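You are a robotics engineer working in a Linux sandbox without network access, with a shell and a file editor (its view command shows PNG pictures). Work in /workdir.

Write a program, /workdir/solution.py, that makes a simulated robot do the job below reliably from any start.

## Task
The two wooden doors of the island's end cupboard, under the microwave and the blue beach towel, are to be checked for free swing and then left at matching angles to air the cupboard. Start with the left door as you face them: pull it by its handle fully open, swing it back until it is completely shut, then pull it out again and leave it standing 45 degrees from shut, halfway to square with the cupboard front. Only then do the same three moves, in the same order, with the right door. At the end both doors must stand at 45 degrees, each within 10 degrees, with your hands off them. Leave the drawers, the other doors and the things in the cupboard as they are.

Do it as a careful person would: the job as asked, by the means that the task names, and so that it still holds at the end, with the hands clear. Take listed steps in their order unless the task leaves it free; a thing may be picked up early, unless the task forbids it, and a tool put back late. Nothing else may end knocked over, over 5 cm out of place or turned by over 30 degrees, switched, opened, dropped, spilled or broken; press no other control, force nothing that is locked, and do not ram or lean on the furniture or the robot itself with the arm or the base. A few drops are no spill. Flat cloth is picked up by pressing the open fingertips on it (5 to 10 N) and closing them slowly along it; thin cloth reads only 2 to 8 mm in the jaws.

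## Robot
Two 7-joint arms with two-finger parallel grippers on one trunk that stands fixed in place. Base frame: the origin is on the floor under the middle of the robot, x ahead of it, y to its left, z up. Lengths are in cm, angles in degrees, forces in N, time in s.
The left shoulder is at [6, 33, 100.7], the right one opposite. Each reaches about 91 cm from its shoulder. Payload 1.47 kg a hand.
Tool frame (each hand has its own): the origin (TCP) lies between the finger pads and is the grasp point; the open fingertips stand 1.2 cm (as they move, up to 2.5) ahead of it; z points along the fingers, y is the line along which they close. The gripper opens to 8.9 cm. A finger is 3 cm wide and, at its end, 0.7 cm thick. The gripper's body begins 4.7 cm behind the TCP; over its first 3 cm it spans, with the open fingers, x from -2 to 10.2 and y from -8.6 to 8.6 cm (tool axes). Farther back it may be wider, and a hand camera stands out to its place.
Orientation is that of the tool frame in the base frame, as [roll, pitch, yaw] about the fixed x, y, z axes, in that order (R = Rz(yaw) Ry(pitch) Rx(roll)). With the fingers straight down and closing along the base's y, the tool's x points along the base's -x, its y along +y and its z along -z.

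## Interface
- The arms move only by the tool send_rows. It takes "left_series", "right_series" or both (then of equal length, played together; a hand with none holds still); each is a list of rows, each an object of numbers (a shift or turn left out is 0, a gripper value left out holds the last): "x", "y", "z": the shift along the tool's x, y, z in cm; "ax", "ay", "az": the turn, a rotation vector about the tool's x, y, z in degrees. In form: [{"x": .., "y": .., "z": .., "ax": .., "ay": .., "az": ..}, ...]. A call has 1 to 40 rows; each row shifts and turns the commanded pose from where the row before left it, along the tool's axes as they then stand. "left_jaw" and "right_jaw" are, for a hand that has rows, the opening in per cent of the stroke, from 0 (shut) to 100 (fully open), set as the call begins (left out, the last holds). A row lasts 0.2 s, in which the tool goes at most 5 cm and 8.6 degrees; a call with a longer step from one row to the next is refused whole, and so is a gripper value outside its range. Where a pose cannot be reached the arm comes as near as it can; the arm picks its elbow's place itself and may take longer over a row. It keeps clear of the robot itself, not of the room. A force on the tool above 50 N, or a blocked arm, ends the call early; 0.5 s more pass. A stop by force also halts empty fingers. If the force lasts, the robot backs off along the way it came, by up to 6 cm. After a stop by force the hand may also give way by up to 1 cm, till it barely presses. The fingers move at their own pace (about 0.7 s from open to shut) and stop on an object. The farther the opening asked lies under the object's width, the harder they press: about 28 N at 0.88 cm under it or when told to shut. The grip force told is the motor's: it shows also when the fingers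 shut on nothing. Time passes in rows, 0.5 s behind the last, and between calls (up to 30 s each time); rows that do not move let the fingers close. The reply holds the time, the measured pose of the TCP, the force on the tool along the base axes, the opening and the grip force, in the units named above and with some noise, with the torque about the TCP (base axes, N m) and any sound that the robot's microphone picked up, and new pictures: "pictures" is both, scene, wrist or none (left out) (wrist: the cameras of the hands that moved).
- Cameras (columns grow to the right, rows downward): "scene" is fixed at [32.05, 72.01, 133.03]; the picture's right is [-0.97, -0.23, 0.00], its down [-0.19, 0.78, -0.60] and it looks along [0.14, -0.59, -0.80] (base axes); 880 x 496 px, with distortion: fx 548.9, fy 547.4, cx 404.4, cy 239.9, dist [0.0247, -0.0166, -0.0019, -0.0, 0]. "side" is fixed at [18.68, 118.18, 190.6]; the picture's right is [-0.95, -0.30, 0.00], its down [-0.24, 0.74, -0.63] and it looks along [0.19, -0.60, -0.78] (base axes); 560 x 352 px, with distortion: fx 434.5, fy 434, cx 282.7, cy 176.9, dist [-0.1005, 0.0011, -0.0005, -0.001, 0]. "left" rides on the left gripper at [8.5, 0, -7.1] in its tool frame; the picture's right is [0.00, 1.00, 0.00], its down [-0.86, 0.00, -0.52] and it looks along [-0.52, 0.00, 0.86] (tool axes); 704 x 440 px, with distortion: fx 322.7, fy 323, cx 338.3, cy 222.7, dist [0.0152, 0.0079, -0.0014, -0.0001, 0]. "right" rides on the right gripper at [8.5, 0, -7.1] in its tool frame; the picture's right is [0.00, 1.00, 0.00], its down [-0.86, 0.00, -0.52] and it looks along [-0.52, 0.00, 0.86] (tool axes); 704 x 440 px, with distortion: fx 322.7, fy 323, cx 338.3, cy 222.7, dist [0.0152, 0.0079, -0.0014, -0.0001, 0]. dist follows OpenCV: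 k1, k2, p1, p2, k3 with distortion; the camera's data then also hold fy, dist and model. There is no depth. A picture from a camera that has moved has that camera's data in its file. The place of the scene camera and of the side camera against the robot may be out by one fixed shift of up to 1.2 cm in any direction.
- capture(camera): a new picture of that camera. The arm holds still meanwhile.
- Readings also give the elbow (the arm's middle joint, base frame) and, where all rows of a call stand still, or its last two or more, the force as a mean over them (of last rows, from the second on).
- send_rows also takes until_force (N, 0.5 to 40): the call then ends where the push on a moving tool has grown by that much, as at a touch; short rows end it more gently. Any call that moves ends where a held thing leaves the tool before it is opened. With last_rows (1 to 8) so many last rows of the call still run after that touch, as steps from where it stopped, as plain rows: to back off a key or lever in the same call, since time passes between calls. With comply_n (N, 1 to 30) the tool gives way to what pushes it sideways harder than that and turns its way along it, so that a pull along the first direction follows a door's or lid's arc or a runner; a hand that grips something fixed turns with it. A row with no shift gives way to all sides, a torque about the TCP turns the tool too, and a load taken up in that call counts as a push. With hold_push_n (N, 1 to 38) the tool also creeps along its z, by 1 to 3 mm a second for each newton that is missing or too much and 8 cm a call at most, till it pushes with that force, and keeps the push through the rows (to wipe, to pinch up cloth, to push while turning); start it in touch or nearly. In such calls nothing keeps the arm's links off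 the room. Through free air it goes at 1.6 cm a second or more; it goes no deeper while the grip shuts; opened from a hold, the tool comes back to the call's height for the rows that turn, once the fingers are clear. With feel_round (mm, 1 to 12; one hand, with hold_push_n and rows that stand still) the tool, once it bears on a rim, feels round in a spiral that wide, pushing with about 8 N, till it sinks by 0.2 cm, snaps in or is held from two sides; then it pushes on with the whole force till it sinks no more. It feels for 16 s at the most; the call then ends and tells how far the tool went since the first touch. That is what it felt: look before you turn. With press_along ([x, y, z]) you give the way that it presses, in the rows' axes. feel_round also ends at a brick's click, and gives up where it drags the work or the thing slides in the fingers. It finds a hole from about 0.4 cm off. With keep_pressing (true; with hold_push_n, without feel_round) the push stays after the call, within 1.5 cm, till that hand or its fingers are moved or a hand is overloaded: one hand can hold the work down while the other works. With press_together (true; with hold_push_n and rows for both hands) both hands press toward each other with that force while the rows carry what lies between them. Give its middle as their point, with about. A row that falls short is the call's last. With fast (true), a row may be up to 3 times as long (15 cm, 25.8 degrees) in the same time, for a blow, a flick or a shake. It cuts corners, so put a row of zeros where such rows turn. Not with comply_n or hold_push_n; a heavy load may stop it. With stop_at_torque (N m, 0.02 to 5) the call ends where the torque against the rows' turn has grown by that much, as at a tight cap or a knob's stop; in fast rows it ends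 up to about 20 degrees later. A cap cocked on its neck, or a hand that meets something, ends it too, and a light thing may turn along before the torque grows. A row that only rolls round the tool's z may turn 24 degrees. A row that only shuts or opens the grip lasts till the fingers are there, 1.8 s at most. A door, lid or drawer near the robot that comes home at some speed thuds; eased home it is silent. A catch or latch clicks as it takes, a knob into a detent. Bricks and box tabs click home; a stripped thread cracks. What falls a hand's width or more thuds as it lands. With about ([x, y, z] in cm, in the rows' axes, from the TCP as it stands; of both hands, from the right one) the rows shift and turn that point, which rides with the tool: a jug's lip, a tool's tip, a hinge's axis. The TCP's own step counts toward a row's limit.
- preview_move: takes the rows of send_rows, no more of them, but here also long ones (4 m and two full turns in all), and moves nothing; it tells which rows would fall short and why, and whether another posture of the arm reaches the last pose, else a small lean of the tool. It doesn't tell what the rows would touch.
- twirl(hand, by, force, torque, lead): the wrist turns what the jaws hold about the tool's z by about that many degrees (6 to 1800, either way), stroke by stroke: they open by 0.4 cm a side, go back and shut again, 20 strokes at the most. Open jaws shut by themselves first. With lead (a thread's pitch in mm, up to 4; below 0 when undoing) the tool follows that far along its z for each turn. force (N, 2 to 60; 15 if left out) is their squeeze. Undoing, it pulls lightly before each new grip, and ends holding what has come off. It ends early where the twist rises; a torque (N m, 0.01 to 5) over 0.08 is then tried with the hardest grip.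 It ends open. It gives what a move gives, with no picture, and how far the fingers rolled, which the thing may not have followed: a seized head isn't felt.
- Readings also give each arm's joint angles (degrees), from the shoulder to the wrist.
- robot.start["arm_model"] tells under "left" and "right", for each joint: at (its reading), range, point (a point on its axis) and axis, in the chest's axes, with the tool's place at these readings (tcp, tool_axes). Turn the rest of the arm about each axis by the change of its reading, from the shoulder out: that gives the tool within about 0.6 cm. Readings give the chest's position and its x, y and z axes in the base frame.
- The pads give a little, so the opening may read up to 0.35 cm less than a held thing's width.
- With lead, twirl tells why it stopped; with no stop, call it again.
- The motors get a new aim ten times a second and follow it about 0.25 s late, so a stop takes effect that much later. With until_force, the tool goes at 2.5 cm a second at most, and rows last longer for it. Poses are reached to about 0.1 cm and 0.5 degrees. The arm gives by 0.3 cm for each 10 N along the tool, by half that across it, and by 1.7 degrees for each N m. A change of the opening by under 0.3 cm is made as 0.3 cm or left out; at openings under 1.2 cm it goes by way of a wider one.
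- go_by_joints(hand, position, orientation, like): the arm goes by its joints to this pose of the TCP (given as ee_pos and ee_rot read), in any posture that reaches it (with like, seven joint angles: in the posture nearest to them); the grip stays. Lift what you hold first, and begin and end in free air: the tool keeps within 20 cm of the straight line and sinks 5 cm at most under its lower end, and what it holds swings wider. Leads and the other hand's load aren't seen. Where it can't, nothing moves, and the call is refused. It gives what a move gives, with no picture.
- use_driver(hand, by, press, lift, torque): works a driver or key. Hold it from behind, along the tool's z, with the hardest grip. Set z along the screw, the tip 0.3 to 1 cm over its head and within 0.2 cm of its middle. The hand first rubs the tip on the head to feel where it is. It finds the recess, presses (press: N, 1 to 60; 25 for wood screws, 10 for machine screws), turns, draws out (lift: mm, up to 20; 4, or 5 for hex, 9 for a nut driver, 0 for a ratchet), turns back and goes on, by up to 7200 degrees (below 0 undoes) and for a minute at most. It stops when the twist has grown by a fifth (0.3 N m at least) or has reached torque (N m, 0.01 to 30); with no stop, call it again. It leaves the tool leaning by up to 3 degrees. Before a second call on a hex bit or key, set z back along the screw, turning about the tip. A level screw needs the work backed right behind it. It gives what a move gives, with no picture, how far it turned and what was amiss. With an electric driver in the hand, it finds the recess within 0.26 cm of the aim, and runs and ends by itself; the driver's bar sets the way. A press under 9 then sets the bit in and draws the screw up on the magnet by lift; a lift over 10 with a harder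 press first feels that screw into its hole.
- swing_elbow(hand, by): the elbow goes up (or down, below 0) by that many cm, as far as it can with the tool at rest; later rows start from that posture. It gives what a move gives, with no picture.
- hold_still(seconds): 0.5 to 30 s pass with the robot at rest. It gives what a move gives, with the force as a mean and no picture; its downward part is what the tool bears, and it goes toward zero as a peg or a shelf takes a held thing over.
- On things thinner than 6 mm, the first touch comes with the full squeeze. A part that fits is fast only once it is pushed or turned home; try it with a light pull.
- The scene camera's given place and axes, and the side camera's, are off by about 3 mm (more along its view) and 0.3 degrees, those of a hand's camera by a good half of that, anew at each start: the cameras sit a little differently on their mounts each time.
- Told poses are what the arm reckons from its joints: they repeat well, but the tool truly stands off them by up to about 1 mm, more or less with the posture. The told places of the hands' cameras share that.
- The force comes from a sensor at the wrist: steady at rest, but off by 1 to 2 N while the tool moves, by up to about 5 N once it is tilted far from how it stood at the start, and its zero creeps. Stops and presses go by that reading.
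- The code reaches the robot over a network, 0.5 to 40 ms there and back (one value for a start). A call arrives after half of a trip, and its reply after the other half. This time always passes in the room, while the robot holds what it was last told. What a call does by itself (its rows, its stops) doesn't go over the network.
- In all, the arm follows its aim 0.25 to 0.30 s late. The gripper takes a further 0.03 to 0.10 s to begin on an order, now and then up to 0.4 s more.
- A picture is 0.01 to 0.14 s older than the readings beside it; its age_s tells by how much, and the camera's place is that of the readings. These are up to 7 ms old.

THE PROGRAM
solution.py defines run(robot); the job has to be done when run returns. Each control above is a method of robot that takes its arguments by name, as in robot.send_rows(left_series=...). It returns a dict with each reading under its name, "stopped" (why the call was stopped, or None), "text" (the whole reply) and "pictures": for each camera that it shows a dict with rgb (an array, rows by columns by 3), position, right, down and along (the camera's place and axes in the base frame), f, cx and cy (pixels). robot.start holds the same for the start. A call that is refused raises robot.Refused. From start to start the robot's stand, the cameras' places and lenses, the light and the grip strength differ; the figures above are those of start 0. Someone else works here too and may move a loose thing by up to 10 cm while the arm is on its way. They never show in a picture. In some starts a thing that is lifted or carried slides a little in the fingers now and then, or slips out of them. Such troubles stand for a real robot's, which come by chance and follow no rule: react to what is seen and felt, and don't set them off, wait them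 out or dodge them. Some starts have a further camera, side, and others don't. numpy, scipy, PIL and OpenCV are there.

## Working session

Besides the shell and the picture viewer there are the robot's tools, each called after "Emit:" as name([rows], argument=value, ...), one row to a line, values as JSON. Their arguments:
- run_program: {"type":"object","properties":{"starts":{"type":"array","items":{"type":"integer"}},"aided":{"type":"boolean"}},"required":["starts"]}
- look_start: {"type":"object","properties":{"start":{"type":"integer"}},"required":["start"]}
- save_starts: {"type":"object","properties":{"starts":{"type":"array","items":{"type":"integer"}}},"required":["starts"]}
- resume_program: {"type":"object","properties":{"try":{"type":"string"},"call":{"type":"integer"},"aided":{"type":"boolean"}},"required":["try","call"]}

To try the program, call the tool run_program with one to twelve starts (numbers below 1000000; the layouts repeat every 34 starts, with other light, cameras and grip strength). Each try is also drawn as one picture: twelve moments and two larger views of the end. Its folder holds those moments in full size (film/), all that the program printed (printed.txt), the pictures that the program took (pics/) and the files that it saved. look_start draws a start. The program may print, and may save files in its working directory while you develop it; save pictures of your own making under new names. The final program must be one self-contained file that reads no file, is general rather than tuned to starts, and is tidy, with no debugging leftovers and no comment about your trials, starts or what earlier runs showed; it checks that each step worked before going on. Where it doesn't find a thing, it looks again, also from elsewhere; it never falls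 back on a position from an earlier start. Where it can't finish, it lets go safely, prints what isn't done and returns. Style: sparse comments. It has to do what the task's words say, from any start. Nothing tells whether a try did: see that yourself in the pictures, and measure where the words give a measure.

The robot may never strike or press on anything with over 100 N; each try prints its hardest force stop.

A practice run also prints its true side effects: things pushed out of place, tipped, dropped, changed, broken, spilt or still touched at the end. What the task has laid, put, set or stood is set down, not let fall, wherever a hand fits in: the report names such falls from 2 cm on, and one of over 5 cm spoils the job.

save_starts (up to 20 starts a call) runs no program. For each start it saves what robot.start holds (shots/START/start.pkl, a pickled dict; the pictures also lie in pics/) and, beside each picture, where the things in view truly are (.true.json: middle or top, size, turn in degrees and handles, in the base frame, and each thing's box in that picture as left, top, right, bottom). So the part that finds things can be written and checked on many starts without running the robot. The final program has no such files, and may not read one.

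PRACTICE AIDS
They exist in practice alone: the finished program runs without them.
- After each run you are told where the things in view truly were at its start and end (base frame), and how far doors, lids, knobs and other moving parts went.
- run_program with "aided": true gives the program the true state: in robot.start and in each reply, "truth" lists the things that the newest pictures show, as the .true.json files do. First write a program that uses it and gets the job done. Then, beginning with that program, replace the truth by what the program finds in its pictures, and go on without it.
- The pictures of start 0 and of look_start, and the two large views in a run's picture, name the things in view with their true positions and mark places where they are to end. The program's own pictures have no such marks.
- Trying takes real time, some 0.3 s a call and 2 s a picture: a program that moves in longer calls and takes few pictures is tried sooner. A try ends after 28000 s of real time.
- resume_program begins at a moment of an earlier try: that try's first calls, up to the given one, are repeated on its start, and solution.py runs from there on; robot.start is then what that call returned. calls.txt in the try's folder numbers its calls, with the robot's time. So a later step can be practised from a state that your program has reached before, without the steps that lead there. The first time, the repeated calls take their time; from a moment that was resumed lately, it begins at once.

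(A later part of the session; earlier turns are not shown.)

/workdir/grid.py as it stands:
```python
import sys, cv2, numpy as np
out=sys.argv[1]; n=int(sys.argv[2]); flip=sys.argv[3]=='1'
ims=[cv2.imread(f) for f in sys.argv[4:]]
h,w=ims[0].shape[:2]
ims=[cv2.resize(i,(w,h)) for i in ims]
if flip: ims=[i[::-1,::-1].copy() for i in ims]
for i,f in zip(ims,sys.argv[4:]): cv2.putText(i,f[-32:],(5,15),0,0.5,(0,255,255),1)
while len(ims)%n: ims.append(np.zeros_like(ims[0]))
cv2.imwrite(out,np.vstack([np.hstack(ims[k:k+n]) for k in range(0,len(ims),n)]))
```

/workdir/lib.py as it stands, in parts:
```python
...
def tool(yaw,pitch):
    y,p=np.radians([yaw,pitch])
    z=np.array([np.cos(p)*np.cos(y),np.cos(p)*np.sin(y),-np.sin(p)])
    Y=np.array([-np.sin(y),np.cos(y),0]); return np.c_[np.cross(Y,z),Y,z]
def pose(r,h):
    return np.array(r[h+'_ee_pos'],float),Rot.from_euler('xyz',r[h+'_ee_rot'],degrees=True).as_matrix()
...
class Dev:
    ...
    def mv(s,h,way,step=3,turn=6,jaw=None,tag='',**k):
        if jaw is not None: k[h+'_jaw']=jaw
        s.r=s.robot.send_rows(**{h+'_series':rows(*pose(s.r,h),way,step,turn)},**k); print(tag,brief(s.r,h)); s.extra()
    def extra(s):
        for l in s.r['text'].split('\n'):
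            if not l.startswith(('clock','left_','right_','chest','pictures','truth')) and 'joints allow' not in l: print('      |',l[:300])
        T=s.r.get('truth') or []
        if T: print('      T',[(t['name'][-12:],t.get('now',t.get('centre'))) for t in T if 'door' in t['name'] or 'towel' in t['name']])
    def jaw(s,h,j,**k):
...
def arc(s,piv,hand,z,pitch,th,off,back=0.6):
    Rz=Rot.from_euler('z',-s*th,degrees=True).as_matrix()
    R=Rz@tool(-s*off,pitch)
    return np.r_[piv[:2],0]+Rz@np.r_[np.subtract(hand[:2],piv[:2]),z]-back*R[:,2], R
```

```bash
cd /workdir; D=$(ls -d runs/* | tail -1); echo $D; sed 's/ stop=None//; s/ elb=.*\]//' $D/printed.txt | cut -c1-250
```

```text
runs/006_start0
      T [('rd left door', 45.8), ('d right door', 0.0)]
jaw left t=42.7 p=[46.71, 44.62, 75.6] r=[-177.1, 65.7, 123.4] F=[-0.3, 0.5, 0.2] T=[0.0, 0.02, -0.03] gap=4.05 gf=0.1 q=[-47.2, 34.3, 3.8, 126.5, 67.9, 69.7, 21.8]
      T [('rd left door', 45.8), ('d right door', 0.0)]
go right t=48.0 p=[66.02, -2.84, 65.95] r=[-179.9, 64.8, -150.0] F=[-0.1, -0.1, -0.1] T=[0.0, -0.02, 0.01] gap=8.87 gf=0.0 q=[-8.8, 68.3, 35.6, 98.0, 172.6, 38.3, -33.8]
      T [('rd left door', 45.8), ('d right door', 0.0), ('beach towel', [94.3, 10.2, 87.8]), ('crowave door', 3.3)]
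jaw right t=49.1 p=[66.02, -2.83, 65.96] r=[-179.9, 64.8, -149.9] F=[-0.2, -0.1, 0.0] T=[0.0, -0.02, 0.0] gap=4.05 gf=0.1 q=[-8.8, 68.3, 35.6, 98.0, 172.6, 38.3, -33.8]
      T [('rd left door', 45.8), ('d right door', 0.0), ('beach towel', [94.3, 10.2, 87.8]), ('crowave door', 3.3)]
 right t=50.5 p=[73.93, 1.64, 61.63] r=[-179.9, 65.0, -150.0] F=[0.2, 0.0, -0.1] T=[-0.01, 0.0, 0.01] gap=4.05 gf=0.1 q=[4.5, 86.4, 33.4, 60.5, 170.6, 23.1, -31.0]
      T [('rd left door', 45.8), ('d right door', 0.0), ('beach towel', [94.3, 10.2, 87.8])]
 right t=52.2 p=[76.23, 3.16, 60.41] r=[179.9, 65.0, -150.1] F=[-0.2, -0.1, -0.2] T=[0.0, -0.04, 0.0] gap=4.05 gf=0.1 q=[12.4, 96.9, 34.0, 37.3, 166.9, 13.0, -26.7]
      T [('rd left door', 45.8), ('d right door', -0.0), ('beach towel', [94.3, 10.2, 87.8])]
jaw right t=53.4 p=[76.24, 3.13, 60.39] r=[180.0, 64.9, -150.1] F=[0.0, -1.0, 0.1] T=[-0.04, -0.03, 0.03] gap=1.6 gf=28.2 q=[12.4, 96.9, 33.8, 37.3, 167.2, 13.1, -26.9]
      T [('rd left door', 45.8), ('d right door', 0.0), ('beach towel', [94.3, 10.2, 87.8])]
th=10 right t=55.6 p=[69.73, 1.92, 60.39] r=[-179.4, 65.5, -143.3] F=[0.8, 0.4, 0.0] T=[-0.04, -0.1, 0.02] gap=1.6 gf=28.2 q=[-1.1, 84.9, 36.8, 72.0, 160.4, 27.4, -30.0]
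      T [('rd left door', 45.8), ('d right door', 9.9), ('beach towel', [93.8, 10.2, 87.9])]
th=20 right t=57.8 p=[63.54, -0.41, 60.41] r=[179.5, 65.1, -137.6] F=[-0.6, 2.1, -0.1] T=[0.02, -0.13, -0.01] gap=1.56 gf=28.2 q=[-9.8, 79.3, 37.6, 90.0, 150.9, 31.9, -28.3]
      T [('rd left door', 45.8), ('d right door', 19.9), ('beach towel', [92.8, 10.2, 88.6])]
th=30 right t=60.0 p=[57.8, -3.77, 60.42] r=[179.9, 65.0, -131.4] F=[-1.7, 2.5, 0.1] T=[-0.07, -0.09, -0.16] gap=1.52 gf=27.2 q=[-18.3, 75.5, 37.7, 104.0, 141.7, 34.9, -28.2]
      T [('rd left door', 45.8), ('d right door', 29.8)]
th=40 right t=62.1 p=[52.72, -8.06, 60.43] r=[-179.9, 65.1, -125.1] F=[-1.4, 2.0, 0.1] T=[0.02, -0.07, -0.04] gap=1.44 gf=27.6 q=[-27.0, 72.5, 36.7, 114.3, 128.5, 35.6, -25.3]
      T [('rd left door', 45.8), ('d right door', 39.8)]
th=50 right t=64.3 p=[48.47, -13.19, 60.43] r=[-179.9, 64.7, -119.3] F=[-2.9, 1.7, 1.0] T=[0.03, -0.06, -0.1] gap=1.37 gf=28.4 q=[-35.1, 69.0, 34.4, 122.1, 113.3, 35.6, -19.8]
      T [('rd left door', 45.8), ('d right door', 49.9)]
th=60 right t=66.5 p=[45.21, -18.96, 60.43] r=[179.7, 65.1, -113.3] F=[-5.0, 1.4, 3.9] T=[0.06, -0.02, -0.21] gap=1.31 gf=28.1 q=[-40.4, 64.7, 29.0, 126.4, 94.0, 39.1, -9.7]
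      T [('rd left door', 45.8), ('d right door', 59.8)]
th=96 right t=70.3 p=[42.43, -42.67, 60.41] r=[179.3, 65.2, -92.1] F=[-6.0, 0.0, 4.0] T=[0.19, -0.05, 0.5] gap=1.31 gf=27.8 q=[-44.7, 64.4, 4.8, 101.3, 42.9, 72.1, 14.6]
      T [('rd left door', 45.8), ('d right door', 95.9)]
stop right t=72.6 p=[43.09, -45.37, 60.41] r=[179.3, 65.6, -88.8] F=[1.0, 0.9, -0.2] T=[0.11, -0.03, 0.3] gap=1.31 gf=28.1 q=[-44.9, 67.8, 3.6, 92.9, 38.9, 78.0, 16.5] stop=stopped in row 7 (right hand): the force on the tool changed by as much as wa
      | stopped in row 7 (right hand): the force on the tool changed by as much as was asked; the commanded pose now lies on the row's line, as far along as the tool got
      T [('rd left door', 45.8), ('d right door', 99.9)]
th=50 right t=76.4 p=[48.52, -13.13, 60.38] r=[179.3, 64.7, -120.8] F=[-4.1, 1.3, 3.6] T=[0.02, -0.13, -0.34] gap=1.37 gf=27.8 q=[-35.0, 69.2, 34.3, 122.1, 114.5, 36.0, -20.2]
      T [('rd left door', 45.8), ('d right door', 49.6)]
th=20 right t=79.0 p=[63.28, -0.53, 60.39] r=[-179.7, 64.4, -136.8] F=[-9.2, -3.9, 6.3] T=[-0.11, 0.18, -0.22] gap=1.56 gf=27.2 q=[-9.9, 78.9, 37.6, 90.5, 151.7, 31.5, -29.3]
      T [('rd left door', 45.8), ('d right door', 20.3), ('beach towel', [94.5, 10.0, 88.3])]
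th=10 right t=80.2 p=[69.53, 1.84, 60.39] r=[179.7, 64.8, -144.0] F=[-13.3, -6.0, 6.6] T=[-0.16, 0.24, -0.18] gap=1.6 gf=28.0 q=[-1.1, 84.6, 36.7, 72.1, 160.8, 26.5, -29.9]
      T [('rd left door', 45.8), ('d right door', 10.2), ('beach towel', [94.8, 10.0, 88.4])]
th=6 right t=81.3 p=[72.21, 2.53, 60.37] r=[179.8, 65.0, -146.4] F=[-17.6, -6.6, 8.6] T=[-0.15, 0.2, -0.12] gap=1.6 gf=28.1 q=[3.3, 87.9, 35.7, 61.9, 163.6, 23.0, -29.1]
      T [('rd left door', 45.8), ('d right door', 6.2), ('beach towel', [94.9, 10.0, 88.6])]
th=4 right t=82.3 p=[73.53, 2.79, 60.33] r=[179.8, 64.8, -147.6] F=[-20.6, -7.6, 9.0] T=[-0.17, 0.29, -0.11] gap=1.6 gf=27.7 q=[5.9, 90.0, 35.0, 55.5, 165.0, 20.3, -28.6]
      T [('rd left door', 45.8), ('d right door', 4.2), ('beach towel', [95.1, 10.0, 88.7])]
th=3 right t=83.3 p=[74.33, 2.97, 60.29] r=[180.0, 64.7, -148.1] F=[-21.1, -7.2, 7.9] T=[-0.15, 0.33, -0.1] gap=1.6 gf=27.6 q=[7.8, 91.8, 34.5, 50.6, 165.9, 18.3, -28.2]
      T [('rd left door', 45.8), ('d right door', 3.2), ('beach towel', [95.1, 10.0, 88.7])]
th=2 right t=84.3 p=[74.74, 3.16, 60.14] r=[179.9, 65.1, -148.6] F=[-22.7, -4.8, 7.2] T=[-0.1, 0.34, -0.09] gap=1.6 gf=27.1 q=[8.8, 93.2, 34.7, 47.7, 165.5, 17.7, -27.6]
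      T [('rd left door', 45.8), ('d right door', 3.0), ('beach towel', [95.1, 10.0, 88.8])]
th=1 right t=85.5 p=[74.83, 3.23, 60.16] r=[-179.7, 64.9, -148.8] F=[-13.3, -8.0, 9.4] T=[-0.07, -0.12, -0.01] gap=1.6 gf=28.0 q=[9.3, 93.1, 34.0, 47.4, 167.7, 17.8, -28.8] stop=stopped in row 2 (right hand): the force on the tool passed its limit at
      | stops so far: 1, the hardest at 55 N
      | stopped in row 2 (right hand): the force on the tool passed its limit at 55 N (the readings are from after the stop); the commanded pose is now the measured one
      T [('rd left door', 45.8), ('d right door', 3.0), ('beach towel', [95.1, 10.0, 88.8])]
jaw right t=87.1 p=[74.69, 3.25, 60.06] r=[-179.7, 64.8, -148.7] F=[-2.3, 0.5, -1.1] T=[0.01, 0.02, 0.03] gap=4.05 gf=0.0 q=[9.2, 92.9, 33.9, 48.0, 167.9, 18.1, -28.9]
      | stops so far: 1, the hardest at 55 N
      T [('rd left door', 45.8), ('d right door', 3.0), ('beach towel', [95.1, 10.0, 88.8])]
jaw right t=90.8 p=[74.76, 3.22, 60.27] r=[-179.4, 65.1, -148.5] F=[-3.5, 0.4, 1.3] T=[-0.12, -0.11, -0.04] gap=1.6 gf=28.0 q=[9.0, 92.6, 33.9, 48.4, 167.9, 18.4, -29.0]
      | stops so far: 1, the hardest at 55 N
      T [('rd left door', 45.8), ('d right door', 3.1), ('beach towel', [95.1, 10.0, 88.8])]
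th=10 right t=93.6 p=[70.55, 2.34, 60.28] r=[179.5, 65.7, -144.7] F=[9.1, 10.2, -1.0] T=[0.09, -0.34, -0.1] gap=1.56 gf=28.0 q=[0.8, 85.9, 36.1, 68.5, 160.0, 26.1, -27.8]
      | stops so far: 1, the hardest at 55 N
      T [('rd left door', 45.8), ('d right door', 9.5), ('beach towel', [94.7, 10.0, 88.7])]
th=45 right t=96.4 p=[49.86, -11.19, 60.34] r=[179.3, 63.9, -122.6] F=[-3.2, 1.7, -1.9] T=[-0.01, -0.12, -0.11] gap=1.37 gf=27.7 q=[-31.4, 69.8, 35.2, 119.7, 121.1, 35.3, -22.5]
      | stops so far: 1, the hardest at 55 N
      T [('rd left door', 45.8), ('d right door', 47.0)]
jaw right t=98.2 p=[49.89, -11.18, 60.34] r=[179.6, 63.9, -122.8] F=[-0.2, 0.0, -0.3] T=[0.02, -0.04, -0.02] gap=4.01 gf=0.0 q=[-31.4, 69.8, 35.1, 119.8, 122.1, 35.6, -23.2]
      | stops so far: 1, the hardest at 55 N
      T [('rd left door', 45.8), ('d right door', 47.0)]
 right t=99.4 p=[47.35, -15.98, 63.69] r=[179.0, 65.3, -122.4] F=[-0.2, -0.2, -0.2] T=[0.03, -0.03, -0.01] gap=4.01 gf=0.1 q=[-40.4, 62.0, 35.0, 129.7, 112.8, 37.7, -18.0]
      | stops so far: 1, the hardest at 55 N
      T [('rd left door', 45.8), ('d right door', 47.0)]
```

```bash
cd /workdir; P=runs/006_start0/pics; ls $P/*.png | sed 's/.*\///' | tr '\n' ' '
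```

```text
031_left.png 031_scene.png 032_left.png 032_scene.png 035_scene.png 037_scene.png 039_scene.png 040_scene.png 041_scene.png 042_scene.png 043_scene.png 044_scene.png 045_scene.png 046_right.png 046_scene.png 047_scene.png 048_right.png 048_scene.png 049_scene.png 050_right.png 050_scene.png 051_scene.png 052_scene.png 053_right.png 053_scene.png 054_scene.png 055_right.png 055_scene.png 057_scene.png 058_scene.png 059_scene.png 060_right.png 060_scene.png 061_right.png 061_scene.png 062_side.png 
```

View /workdir/runs/006_start0/film.png

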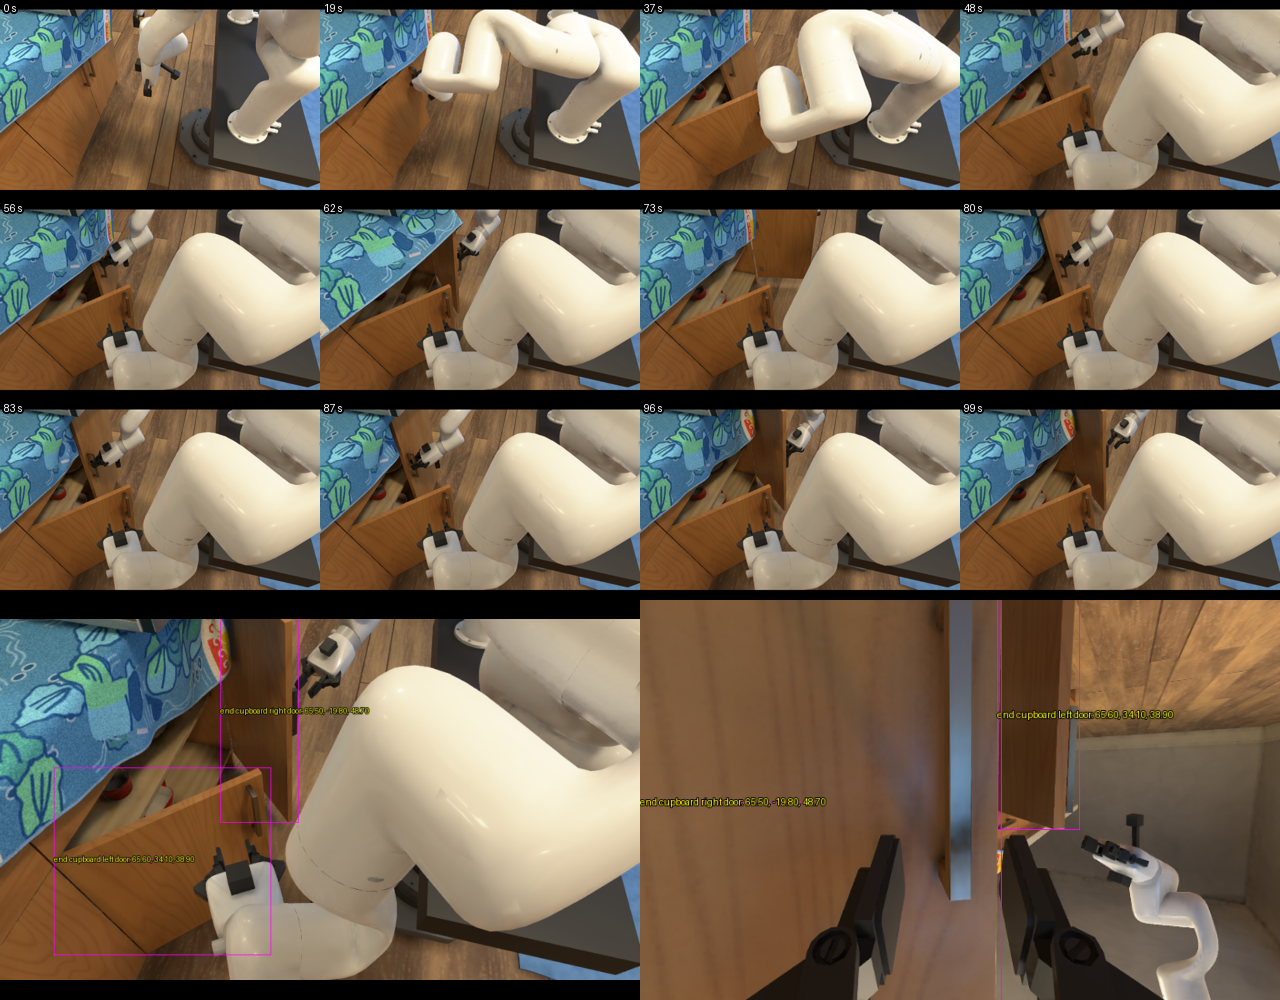

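```bash
cd /workdir; P=runs/006_start0/pics; python3 - <<'E'
import cv2, numpy as np
P='/workdir/runs/006_start0/pics/'
ims=[cv2.resize(cv2.imread(P+n+'_scene.png')[:260,60:460],None,fx=1.3,fy=1.3) for n in ('042','043','044','047','048','055')]
s=cv2.resize(cv2.imread(P+'062_side.png')[:230,60:420],(520,338))
w=cv2.resize(cv2.imread(P+'055_right.png')[::-1,::-1],(520,338))
w2=cv2.resize(cv2.imread(P+'048_right.png')[::-1,::-1],(520,338))
cv2.imwrite('/workdir/view/g.png',np.vstack([np.hstack(ims[:3]),np.hstack(ims[3:]),np.hstack([s,w2,w])]))
E
```

```text
(no output)
```

View /workdir/view/g.png

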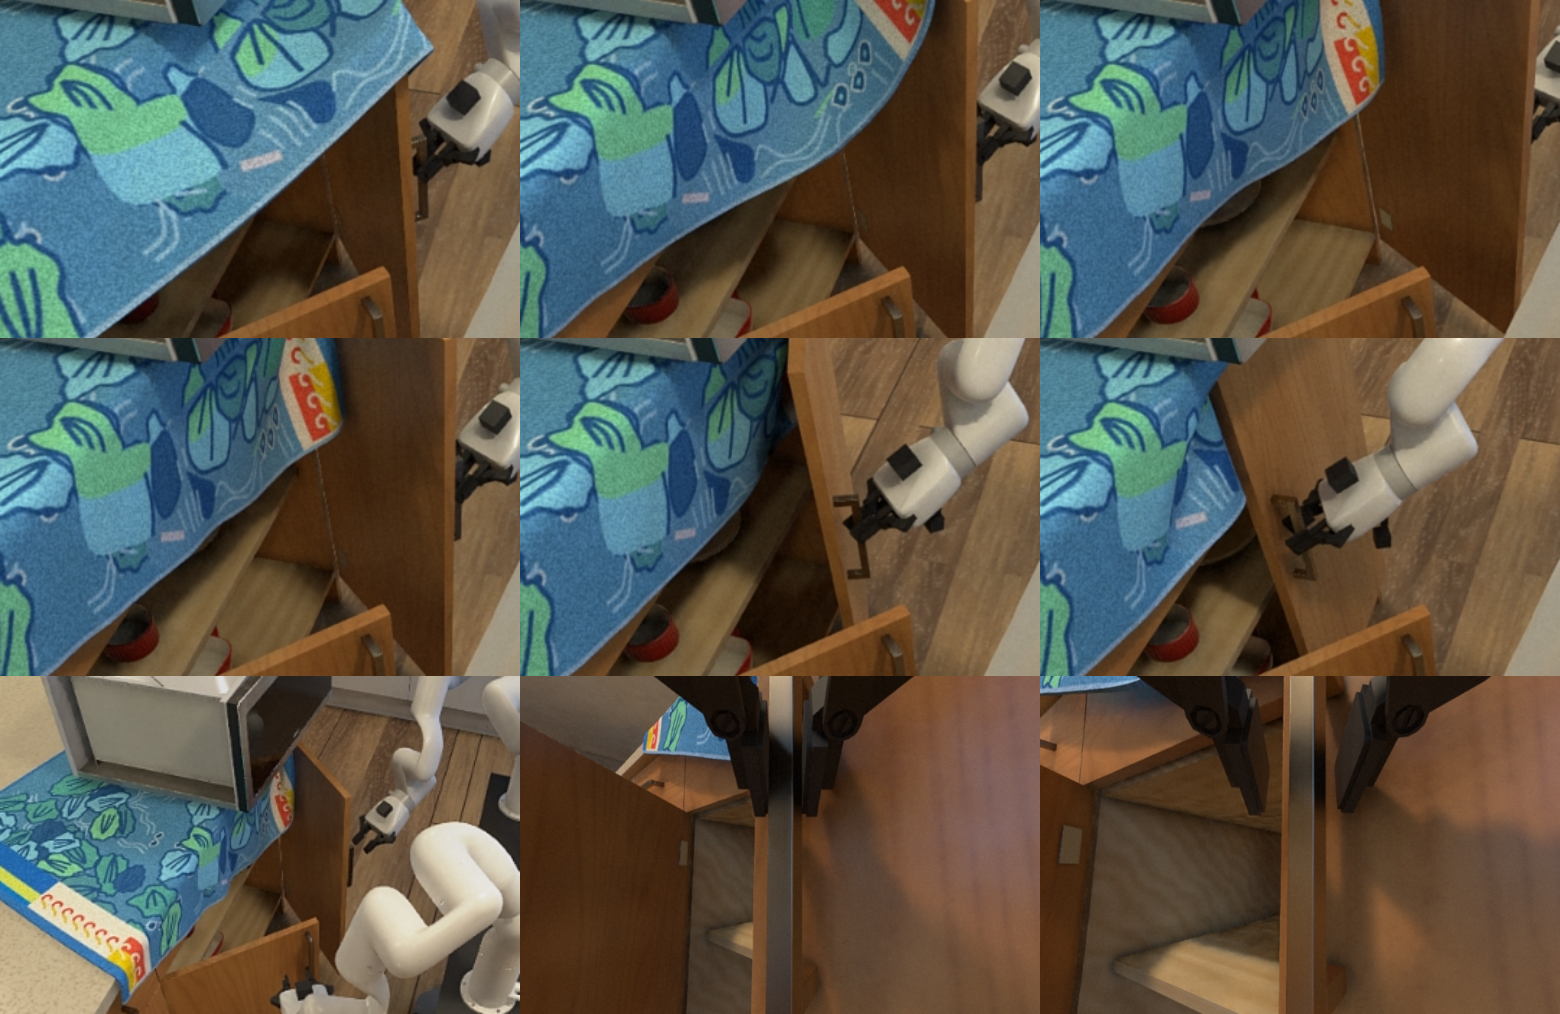

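```bash
cd /workdir; sed -n '24,34p' runs/006_start0/calls.txt; python3 - <<'E'
s=open('lib.py').read()
s=s.replace("""t.get('now',t.get('centre')))""","""t.get('now',t.get('corners',[t.get('centre'),{k:v for k,v in t.items() if 'orner' in k}])))""")
open('lib.py','w').write(s)
E
cp lib.py solution.py; cat >> solution.py <<'E'
def run(robot):
    d=Dev(robot); d.extra()
    print([t for t in d.r.get('truth',[]) if 'towel' in t['name']])
    p,R=pose(d.r,'left')
    d.mv('left',[((44,40,85),tool(-55,20)),((45,22,90),tool(-55,22))],jaw=100,pictures='both')
    print([t for t in d.r.get('truth',[]) if 'towel' in t['name']])
    h,s='right',-1
    piv,hd=[80.1,-34.6],[77,3.5]
    pitch=25; z=60
    A=lambda th,back=0.9: arc(s,piv,hd,z,pitch,th,np.interp(th,[0,40,100],[30,15,-10]),back)
    th=0
    for t in (20,30,38,20,8,3):
        d.mv(h,[A(a) for a in np.linspace(th,t,int(max(2,abs(th-t)/3))+1)[1:]],tag='th=%g'%t); th=t
        d.r=robot.capture(camera='left'); d.extra()
        if t in (30,38): robot.capture(camera='side')
    d.mv(h,[A(a) for a in np.linspace(th,-1,5)[1:]],until_force=10,pictures='scene',tag='shut')
    robot.capture(camera='left')
E
```

```text
24 41.9 s send_rows
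25 42.7 s send_rows
26 48.0 s go_by_joints
27 49.1 s send_rows
28 50.5 s send_rows
29 52.2 s send_rows
30 53.4 s send_rows
31 55.6 s send_rows
32 57.8 s send_rows
33 60.0 s send_rows
34 62.1 s send_rows
```

Emit:
resume_program(try="runs/006_start0", call=30, aided=true)

```text
start 0: the program crashed; ended at 58 s after 3 calls; force stops 0; side effects: end right door is still touched; picture: runs/007_start0/film.png
truly, at the start (base frame, cm): end cupboard left door middle [80.9, 28.3, 38.9], turned to 0.0 degrees (shut 0.0, open 100.0); end cupboard right door middle [80.9, -13.9, 48.7], turned to 0.0 degrees (shut 0.0, open 100.0); microwave door middle [67.0, -13.0, 107.5], turned to 6.0 degrees (shut 0.0, open 100.0); glass turntable plate middle [92.4, -13.8, 98.0], turned -90.0 degrees
truly, at the end (base frame, cm): end cupboard left door middle [65.6, 34.1, 38.9], turned to 45.8 degrees (shut 0.0, open 100.0); end cupboard right door middle [73.8, -14.8, 48.7], turned to 19.9 degrees (shut 0.0, open 100.0); ramekin middle [96.5, 14.6, 43.1], turned -88.0 degrees; beach towel middle [92.7, 10.2, 88.6], its own corners [[75.3, 67.4, 86.4], [68.4, -19.8, 57.7], [109.8, -40.6, 83.6], [141.4, 44.7, 91.8]], 80% lying open
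truly, parts that move: end cupboard left door turns from 0 (shut) to 100 (open) degrees: 0 at the start, 0 to 45.8 on the way, 45.8 at the end; end cupboard right door turns from 0 (shut) to 100 (open) degrees: 0 at the start, 0 to 19.9 on the way, 19.9 at the end; microwave door turns from 0 (shut) to 100 (open) degrees: 6 at the start, 3.3 to 6 on the way, 3.3 at the end; end left drawer slides from 0 (shut) to 420 (open) mm: 0 at the start, 0 to 0 on the way, 0 at the end
), ('d right door', 0.0), ('beach towel', [[141.6, 44.6, 91.8], [75.8, 68.6, 87.1], [75.1, -39.3, 88.8], [111.7, -40.1, 89.7]])]
[{'name': 'beach towel', 'centre': [94.3, 10.2, 87.8], 'corners': [[141.6, 44.6, 91.8], [75.8, 68.6, 87.1], [75.1, -39.3, 88.8], [111.7, -40.1, 89.7]], 'top_z': 92.2, 'own_corners': [[75.8, 68.6, 87.1], [76.1, -24.0, 55.2], [109.8, -40.6, 83.6], [141.6, 44.6, 91.8]], 'lies_open': 0.7}]
 left t=56.2 p=[44.82, 21.98, 90.02] r=[179.7, 68.2, 124.8] F=[-0.1, 0.2, 0.0] T=[-0.01, 0.03, -0.05] gap=8.87 gf=0.0 q=[-29.4, -11.9, 20.9, 160.2, 102.6, 61.6, 33.6] elb=[5.9, 30.79, 130.38] stop=None
      T [('rd left door', 45.8), ('d right door', 0.0), ('beach towel', [[141.6, 44.6, 91.8], [75.8, 68.6, 87.1], [75.1, -39.3, 88.8], [111.7, -40.1, 89.7]])]
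[{'name': 'beach towel', 'centre': [94.3, 10.2, 87.8], 'corners': [[141.6, 44.6, 91.8], [75.8, 68.6, 87.1], [75.1, -39.3, 88.8], [111.7, -40.1, 89.7]], 'top_z': 92.2, 'own_corners': [[75.8, 68.6, 87.1], [76.1, -24.0, 55.2], [109.8, -40.6, 83.6], [141.6, 44.6, 91.8]], 'lies_open': 0.7}]
th=20 right t=58.1 p=[63.53, -0.4, 60.41] r=[-179.6, 65.5, -137.0] F=[-0.2, 0.6, 0.0] T=[-0.07, -0.17, -0.09] gap=1.56 gf=27.7 q=[-9.8, 79.3, 37.5, 90.4, 151.3, 32.8, -29.0] elb=[35.69, -34.91, 102.1] stop=None
      T [('rd left door', 45.8), ('d right door', 19.9), ('beach towel', [[141.4, 44.7, 91.8], [75.3, 67.4, 86.4], [75.2, -39.0, 88.5], [111.7, -40.1, 89.7]])]
      | taken
      T [('rd left door', 45.8), ('d right door', 19.9), ('beach towel', [[141.4, 44.7, 91.8], [75.3, 67.4, 86.4], [75.2, -39.0, 88.5], [111.7, -40.1, 89.7]])]
Traceback (most recent call last):
  File "solution.py", line 60, in run
    d.mv(h,[A(a) for a in np.linspace(th,t,int(max(2,abs(th-t)/3))+1)[1:]],tag='th=%g'%t); th=t
    ~~~~^^^^^^^^^^^^^^^^^^^^^^^^^^^^^^^^^^^^^^^^^^^^^^^^^^^^^^^^^^^^^^^^^^^^^^^^^^^^^^^^^
  File "solution.py", line 34, in mv
    s.r=s.robot.send_rows(**{h+'_series':rows(*pose(s.r,h),way,step,turn)},**k); print(tag,brief(s.r,h)); s.extra()
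                                               ~~~~^^^^^^^
  File "solution.py", line 10, in pose
    return np.array(r[h+'_ee_pos'],float),Rot.from_euler('xyz',r[h+'_ee_rot'],degrees=True).as_matrix()
                    ~^^^^^^^^^^^^^
KeyError: 'right_ee_pos'
```

```bash
cd /workdir; D=$(ls -d runs/* | tail -1); echo $D; sed 's/ stop=None//; s/ elb=.*\]//' $D/printed.txt | cut -c1-450 | head -8; ls $D/pics/*.png | sed 's/.*\///' | tr '\n' ' '
```

```text
runs/007_start0
      T [('rd left door', 45.8), ('d right door', 0.0), ('beach towel', [[141.6, 44.6, 91.8], [75.8, 68.6, 87.1], [75.1, -39.3, 88.8], [111.7, -40.1, 89.7]])]
[{'name': 'beach towel', 'centre': [94.3, 10.2, 87.8], 'corners': [[141.6, 44.6, 91.8], [75.8, 68.6, 87.1], [75.1, -39.3, 88.8], [111.7, -40.1, 89.7]], 'top_z': 92.2, 'own_corners': [[75.8, 68.6, 87.1], [76.1, -24.0, 55.2], [109.8, -40.6, 83.6], [141.6, 44.6, 91.8]], 'lies_open': 0.7}]
 left t=56.2 p=[44.82, 21.98, 90.02] r=[179.7, 68.2, 124.8] F=[-0.1, 0.2, 0.0] T=[-0.01, 0.03, -0.05] gap=8.87 gf=0.0 q=[-29.4, -11.9, 20.9, 160.2, 102.6, 61.6, 33.6]
      T [('rd left door', 45.8), ('d right door', 0.0), ('beach towel', [[141.6, 44.6, 91.8], [75.8, 68.6, 87.1], [75.1, -39.3, 88.8], [111.7, -40.1, 89.7]])]
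[{'name': 'beach towel', 'centre': [94.3, 10.2, 87.8], 'corners': [[141.6, 44.6, 91.8], [75.8, 68.6, 87.1], [75.1, -39.3, 88.8], [111.7, -40.1, 89.7]], 'top_z': 92.2, 'own_corners': [[75.8, 68.6, 87.1], [76.1, -24.0, 55.2], [109.8, -40.6, 83.6], [141.6, 44.6, 91.8]], 'lies_open': 0.7}]
th=20 right t=58.1 p=[63.53, -0.4, 60.41] r=[-179.6, 65.5, -137.0] F=[-0.2, 0.6, 0.0] T=[-0.07, -0.17, -0.09] gap=1.56 gf=27.7 q=[-9.8, 79.3, 37.5, 90.4, 151.3, 32.8, -29.0]
      T [('rd left door', 45.8), ('d right door', 19.9), ('beach towel', [[141.4, 44.7, 91.8], [75.3, 67.4, 86.4], [75.2, -39.0, 88.5], [111.7, -40.1, 89.7]])]
      | taken
042_left.png 042_scene.png 044_left.png 
```

```bash
cd /workdir; tail -3 runs/007_start0/calls.txt; python3 - <<'E'
s=open('lib.py').read()
s=s.replace("""t.get('now',t.get('corners',[t.get('centre'),{k:v for k,v in t.items() if 'orner' in k}])))""","""t['now'] if 'now' in t else (t['centre'],t['own_corners'][:2]))""")
s=s.replace("    def extra(s):\n","    def cap(s,c):\n        r=s.r; s.r=s.robot.capture(camera=c); s.extra(); p=s.r['pictures'][c]; s.r=r; return p\n    def extra(s):\n")
s=s.replace("'pictures','truth'))","'pictures','truth','taken','stops so far'))")
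open('lib.py','w').write(s)
E
cp lib.py solution.py; cat >> solution.py <<'E'
def run(robot):
    d=Dev(robot); d.extra()
    h,s='right',-1
    piv,hd=[80.1,-34.6],[77,3.5]
    pitch=25; z=60
    A=lambda th,back=0.9: arc(s,piv,hd,z,pitch,th,np.interp(th,[0,40,100],[30,15,-10]),back)
    th=20
    for t in (30,38,20,8,3):
        d.mv(h,[A(a) for a in np.linspace(th,t,int(max(2,abs(th-t)/3))+1)[1:]],tag='th=%g'%t); th=t
        d.cap('left')
        if t in (30,38): d.cap('side')
    d.mv(h,[A(a) for a in np.linspace(th,-1,5)[1:]],until_force=10,pictures='scene',tag='shut')
    d.cap('left')
E
cat > last.sh <<'E'
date; D=$(ls -d /workdir/runs/* | tail -1); echo $D; sed 's/ stop=None//; s/ elb=.*\]//' $D/printed.txt | cut -c1-${1:-250} > /tmp/p.txt; ls $D/pics/*.png | sed 's/.*\///' | tr '\n' ' '
E
```

```text
31 56.2 s send_rows
32 58.1 s send_rows
33 58.1 s capture
```

Emit:
resume_program(try="runs/007_start0", call=32, aided=true)

```text
start 0: the program ran to its end; ended at 66 s after 14 calls; force stops 1, the hardest at 58 N; side effects: end right door is still touched; picture: runs/008_start0/film.png
truly, at the start (base frame, cm): end cupboard left door middle [80.9, 28.3, 38.9], turned to 0.0 degrees (shut 0.0, open 100.0); end cupboard right door middle [80.9, -13.9, 48.7], turned to 0.0 degrees (shut 0.0, open 100.0); microwave door middle [67.0, -13.0, 107.5], turned to 6.0 degrees (shut 0.0, open 100.0); glass turntable plate middle [92.4, -13.8, 98.0], turned -90.0 degrees
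truly, at the end (base frame, cm): end cupboard left door middle [65.6, 34.1, 38.9], turned to 45.8 degrees (shut 0.0, open 100.0); end cupboard right door middle [79.0, -13.9, 48.7], turned to 5.2 degrees (shut 0.0, open 100.0); ramekin middle [96.5, 14.6, 43.1], turned -88.0 degrees; beach towel middle [94.3, 10.6, 89.1], its own corners [[75.5, 66.3, 85.7], [76.2, -9.2, 64.7], [109.8, -40.6, 83.6], [141.0, 44.9, 91.8]], 71% lying open; side plate middle [102.4, -9.8, 41.8], turned -83.0 degrees; end left drawer middle [98.8, 28.4, 75.2], slid to 0.0 (shut 0.0, open 42.0)
truly, parts that move: end cupboard left door turns from 0 (shut) to 100 (open) degrees: 0 at the start, 0 to 45.8 on the way, 45.8 at the end; end cupboard right door turns from 0 (shut) to 100 (open) degrees: 0 at the start, 0 to 37.9 on the way, 5.2 at the end; microwave door turns from 0 (shut) to 100 (open) degrees: 6 at the start, 6 to 6 on the way, 6 at the end; end left drawer slides from 0 (shut) to 420 (open) mm: 0 at the start, 0 to 0 on the way, 0 at the end
 5.0] T=[-0.03, 0.01, -0.25] gap=1.56 gf=27.6 q=[-10.0, 79.4, 38.0, 90.2, 152.5, 31.9, -29.9] elb=[35.71, -34.91, 102.0] stop=None
      T [('rd left door', 45.8), ('d right door', 19.9), ('beach towel', ([93.3, 10.5, 89.1], [[75.5, 66.3, 85.7], [69.9, -9.5, 65.3]]))]
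      T [('rd left door', 45.8), ('d right door', 19.9), ('beach towel', ([93.3, 10.5, 89.1], [[75.5, 66.3, 85.7], [69.8, -9.5, 65.3]]))]
th=8 right t=63.5 p=[70.16, 2.1, 60.33] r=[179.3, 64.1, -145.0] F=[-19.1, -6.3, 13.4] T=[-0.14, 0.27, -0.09] gap=1.56 gf=27.7 q=[0.9, 84.9, 35.5, 69.2, 162.3, 24.9, -28.8] elb=[35.51, -29.51, 99.01] stop=None
      T [('rd left door', 45.8), ('d right door', 9.6), ('beach towel', ([94.0, 10.7, 89.1], [[75.7, 66.3, 85.7], [75.0, -8.5, 65.5]]))]
      T [('rd left door', 45.8), ('d right door', 9.6), ('beach towel', ([94.0, 10.7, 89.1], [[75.7, 66.3, 85.7], [75.0, -8.5, 65.5]]))]
th=3 right t=64.6 p=[73.32, 2.97, 60.1] r=[179.8, 64.9, -148.8] F=[3.3, 3.3, 0.1] T=[-0.01, -0.14, -0.04] gap=1.56 gf=27.4 q=[6.6, 89.3, 33.5, 56.9, 168.3, 22.4, -29.4] elb=[34.8, -26.71, 96.69] stop=stopped in row 2 (right hand): the force on the tool passed its limit at 58 N (the readings are from after the stop); the commanded pose is now the measured one
      | stopped in row 2 (right hand): the force on the tool passed its limit at 58 N (the readings are from after the stop); the commanded pose is now the measured one
      T [('rd left door', 45.8), ('d right door', 5.2), ('beach towel', ([94.3, 10.6, 89.1], [[75.3, 66.3, 85.7], [75.4, -9.2, 64.8]]))]
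      T [('rd left door', 45.8), ('d right door', 5.2), ('beach towel', ([94.3, 10.6, 89.1], [[75.3, 66.3, 85.7], [75.4, -9.2, 64.8]]))]
shut right t=65.8 p=[73.34, 2.98, 60.09] r=[179.5, 64.5, -148.9] F=[-0.7, 1.7, 1.3] T=[-0.08, 0.02, -0.17] gap=1.56 gf=27.6 q=[6.9, 89.5, 33.4, 56.0, 168.0, 21.3, -28.8] elb=[34.8, -26.62, 96.6] stop=stopped in row 1 (right hand): the force on the tool changed by as much as was asked; the commanded pose now lies on the row's line, as far along as the tool got
      | stopped in row 1 (right hand): the force on the tool changed by as much as was asked; the commanded pose now lies on the row's line, as far along as the tool got
      T [('rd left door', 45.8), ('d right door', 5.2), ('beach towel', ([94.3, 10.6, 89.1], [[75.6, 66.3, 85.7], [76.2, -9.2, 64.7]]))]
      T [('rd left door', 45.8), ('d right door', 5.2), ('beach towel', ([94.3, 10.6, 89.1], [[75.5, 66.3, 85.7], [76.2, -9.2, 64.7]]))]
```

```bash
cd /workdir; bash last.sh
```

```text
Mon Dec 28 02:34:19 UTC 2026
/workdir/runs/008_start0
046_left.png 047_side.png 049_left.png 050_side.png 052_left.png 055_left.png 057_left.png 058_scene.png 059_left.png 
```

```bash
cd /workdir; head -8 /tmp/p.txt; P=runs/008_start0/pics; python3 grid.py view/g.png 2 1 runs/007_start0/pics/042_left.png $P/046_left.png $P/049_left.png $P/052_left.png $P/055_left.png $P/059_left.png
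```

```text
      T [('rd left door', 45.8), ('d right door', 19.9), ('beach towel', ([92.7, 10.2, 88.6], [[75.3, 67.4, 86.4], [68.3, -19.8, 57.7]]))]
th=30 right t=59.2 p=[57.91, -3.73, 60.42] r=[179.4, 65.0, -131.8] F=[0.0, 1.4, 1.9] T=[0.0, -0.17, -0.03] gap=1.52 gf=27.9 q=[-18.4, 75.7, 37.9, 103.7, 141.2, 34.5, -27.8]
      T [('rd left door', 45.8), ('d right door', 29.7)]
      T [('rd left door', 45.8), ('d right door', 29.7)]
      T [('rd left door', 45.8), ('d right door', 29.7)]
th=38 right t=60.4 p=[53.63, -7.17, 60.44] r=[-179.5, 65.0, -125.7] F=[-1.0, 1.2, 3.1] T=[0.01, -0.21, -0.01] gap=1.48 gf=27.9 q=[-25.6, 73.2, 37.2, 112.5, 131.1, 35.4, -26.4]
      T [('rd left door', 45.8), ('d right door', 37.9)]
      T [('rd left door', 45.8), ('d right door', 37.9)]
```

View /workdir/view/g.png

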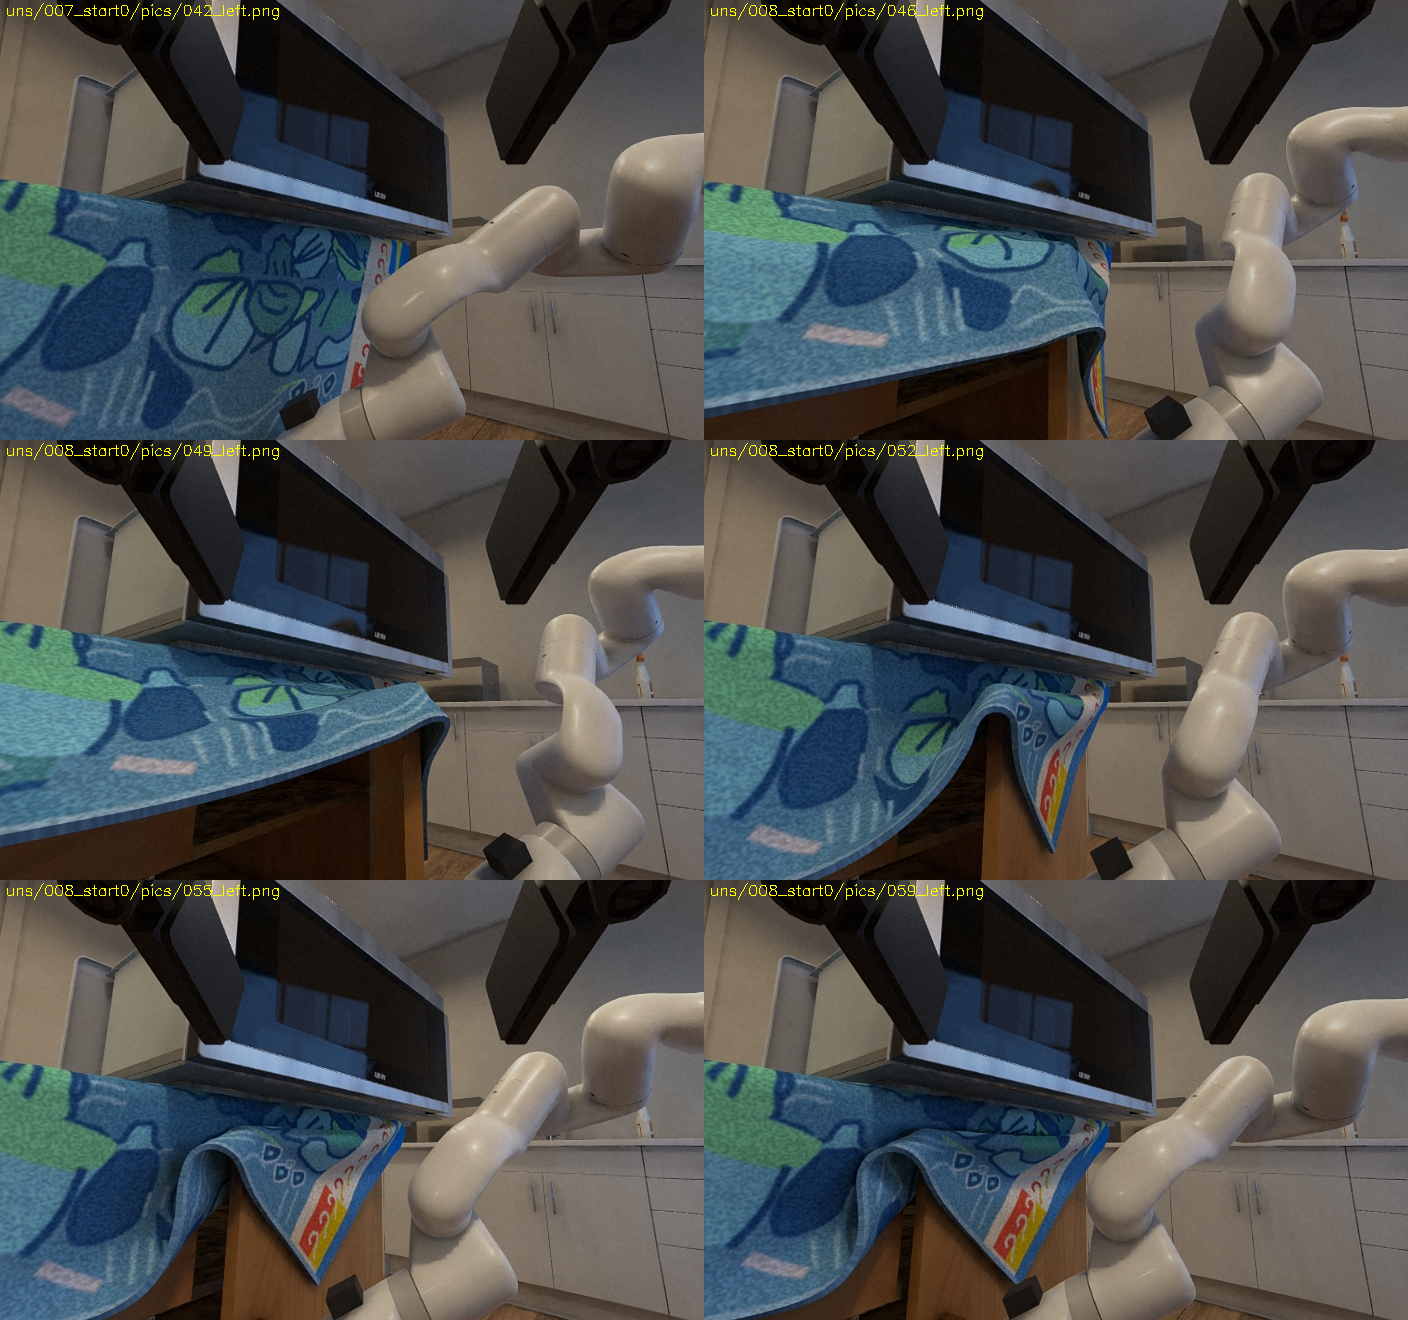

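```bash
cd /workdir; cat >> lib.py <<'E'
def rolled(yaw,pitch,roll): return tool(yaw,pitch)@Rot.from_euler('z',roll,degrees=True).as_matrix()
E
python3 -c "
from lib import *
print(rolled(-35,0,90).round(2))"
cp lib.py solution.py; cat >> solution.py <<'E'
def run(robot):
    d=Dev(robot); d.extra()
    h,s='right',-1
    piv,hd=[80.1,-34.6],[77,3.5]
    pitch=25; z=60
    A=lambda th,back=0.9: arc(s,piv,hd,z,pitch,th,np.interp(th,[0,40,100],[30,15,-10]),back)
    d.mv('left',[((44,13,90),rolled(-35,10,90))],pictures='wrist')
    th=20
    for t in (36,40,43,46):
        d.mv(h,[A(a) for a in np.linspace(th,t,int(max(2,abs(th-t)/3))+1)[1:]],tag='th=%g'%t); th=t
        d.mv('left',[((44,13,97),rolled(-35,20,90))],pictures='wrist')
        d.mv('left',[((44,13,83),rolled(-35,0,90))],pictures='wrist')
E
```

```text
[[ 0.57  0.    0.82]
 [ 0.82  0.   -0.57]
 [-0.    1.    0.  ]]
```

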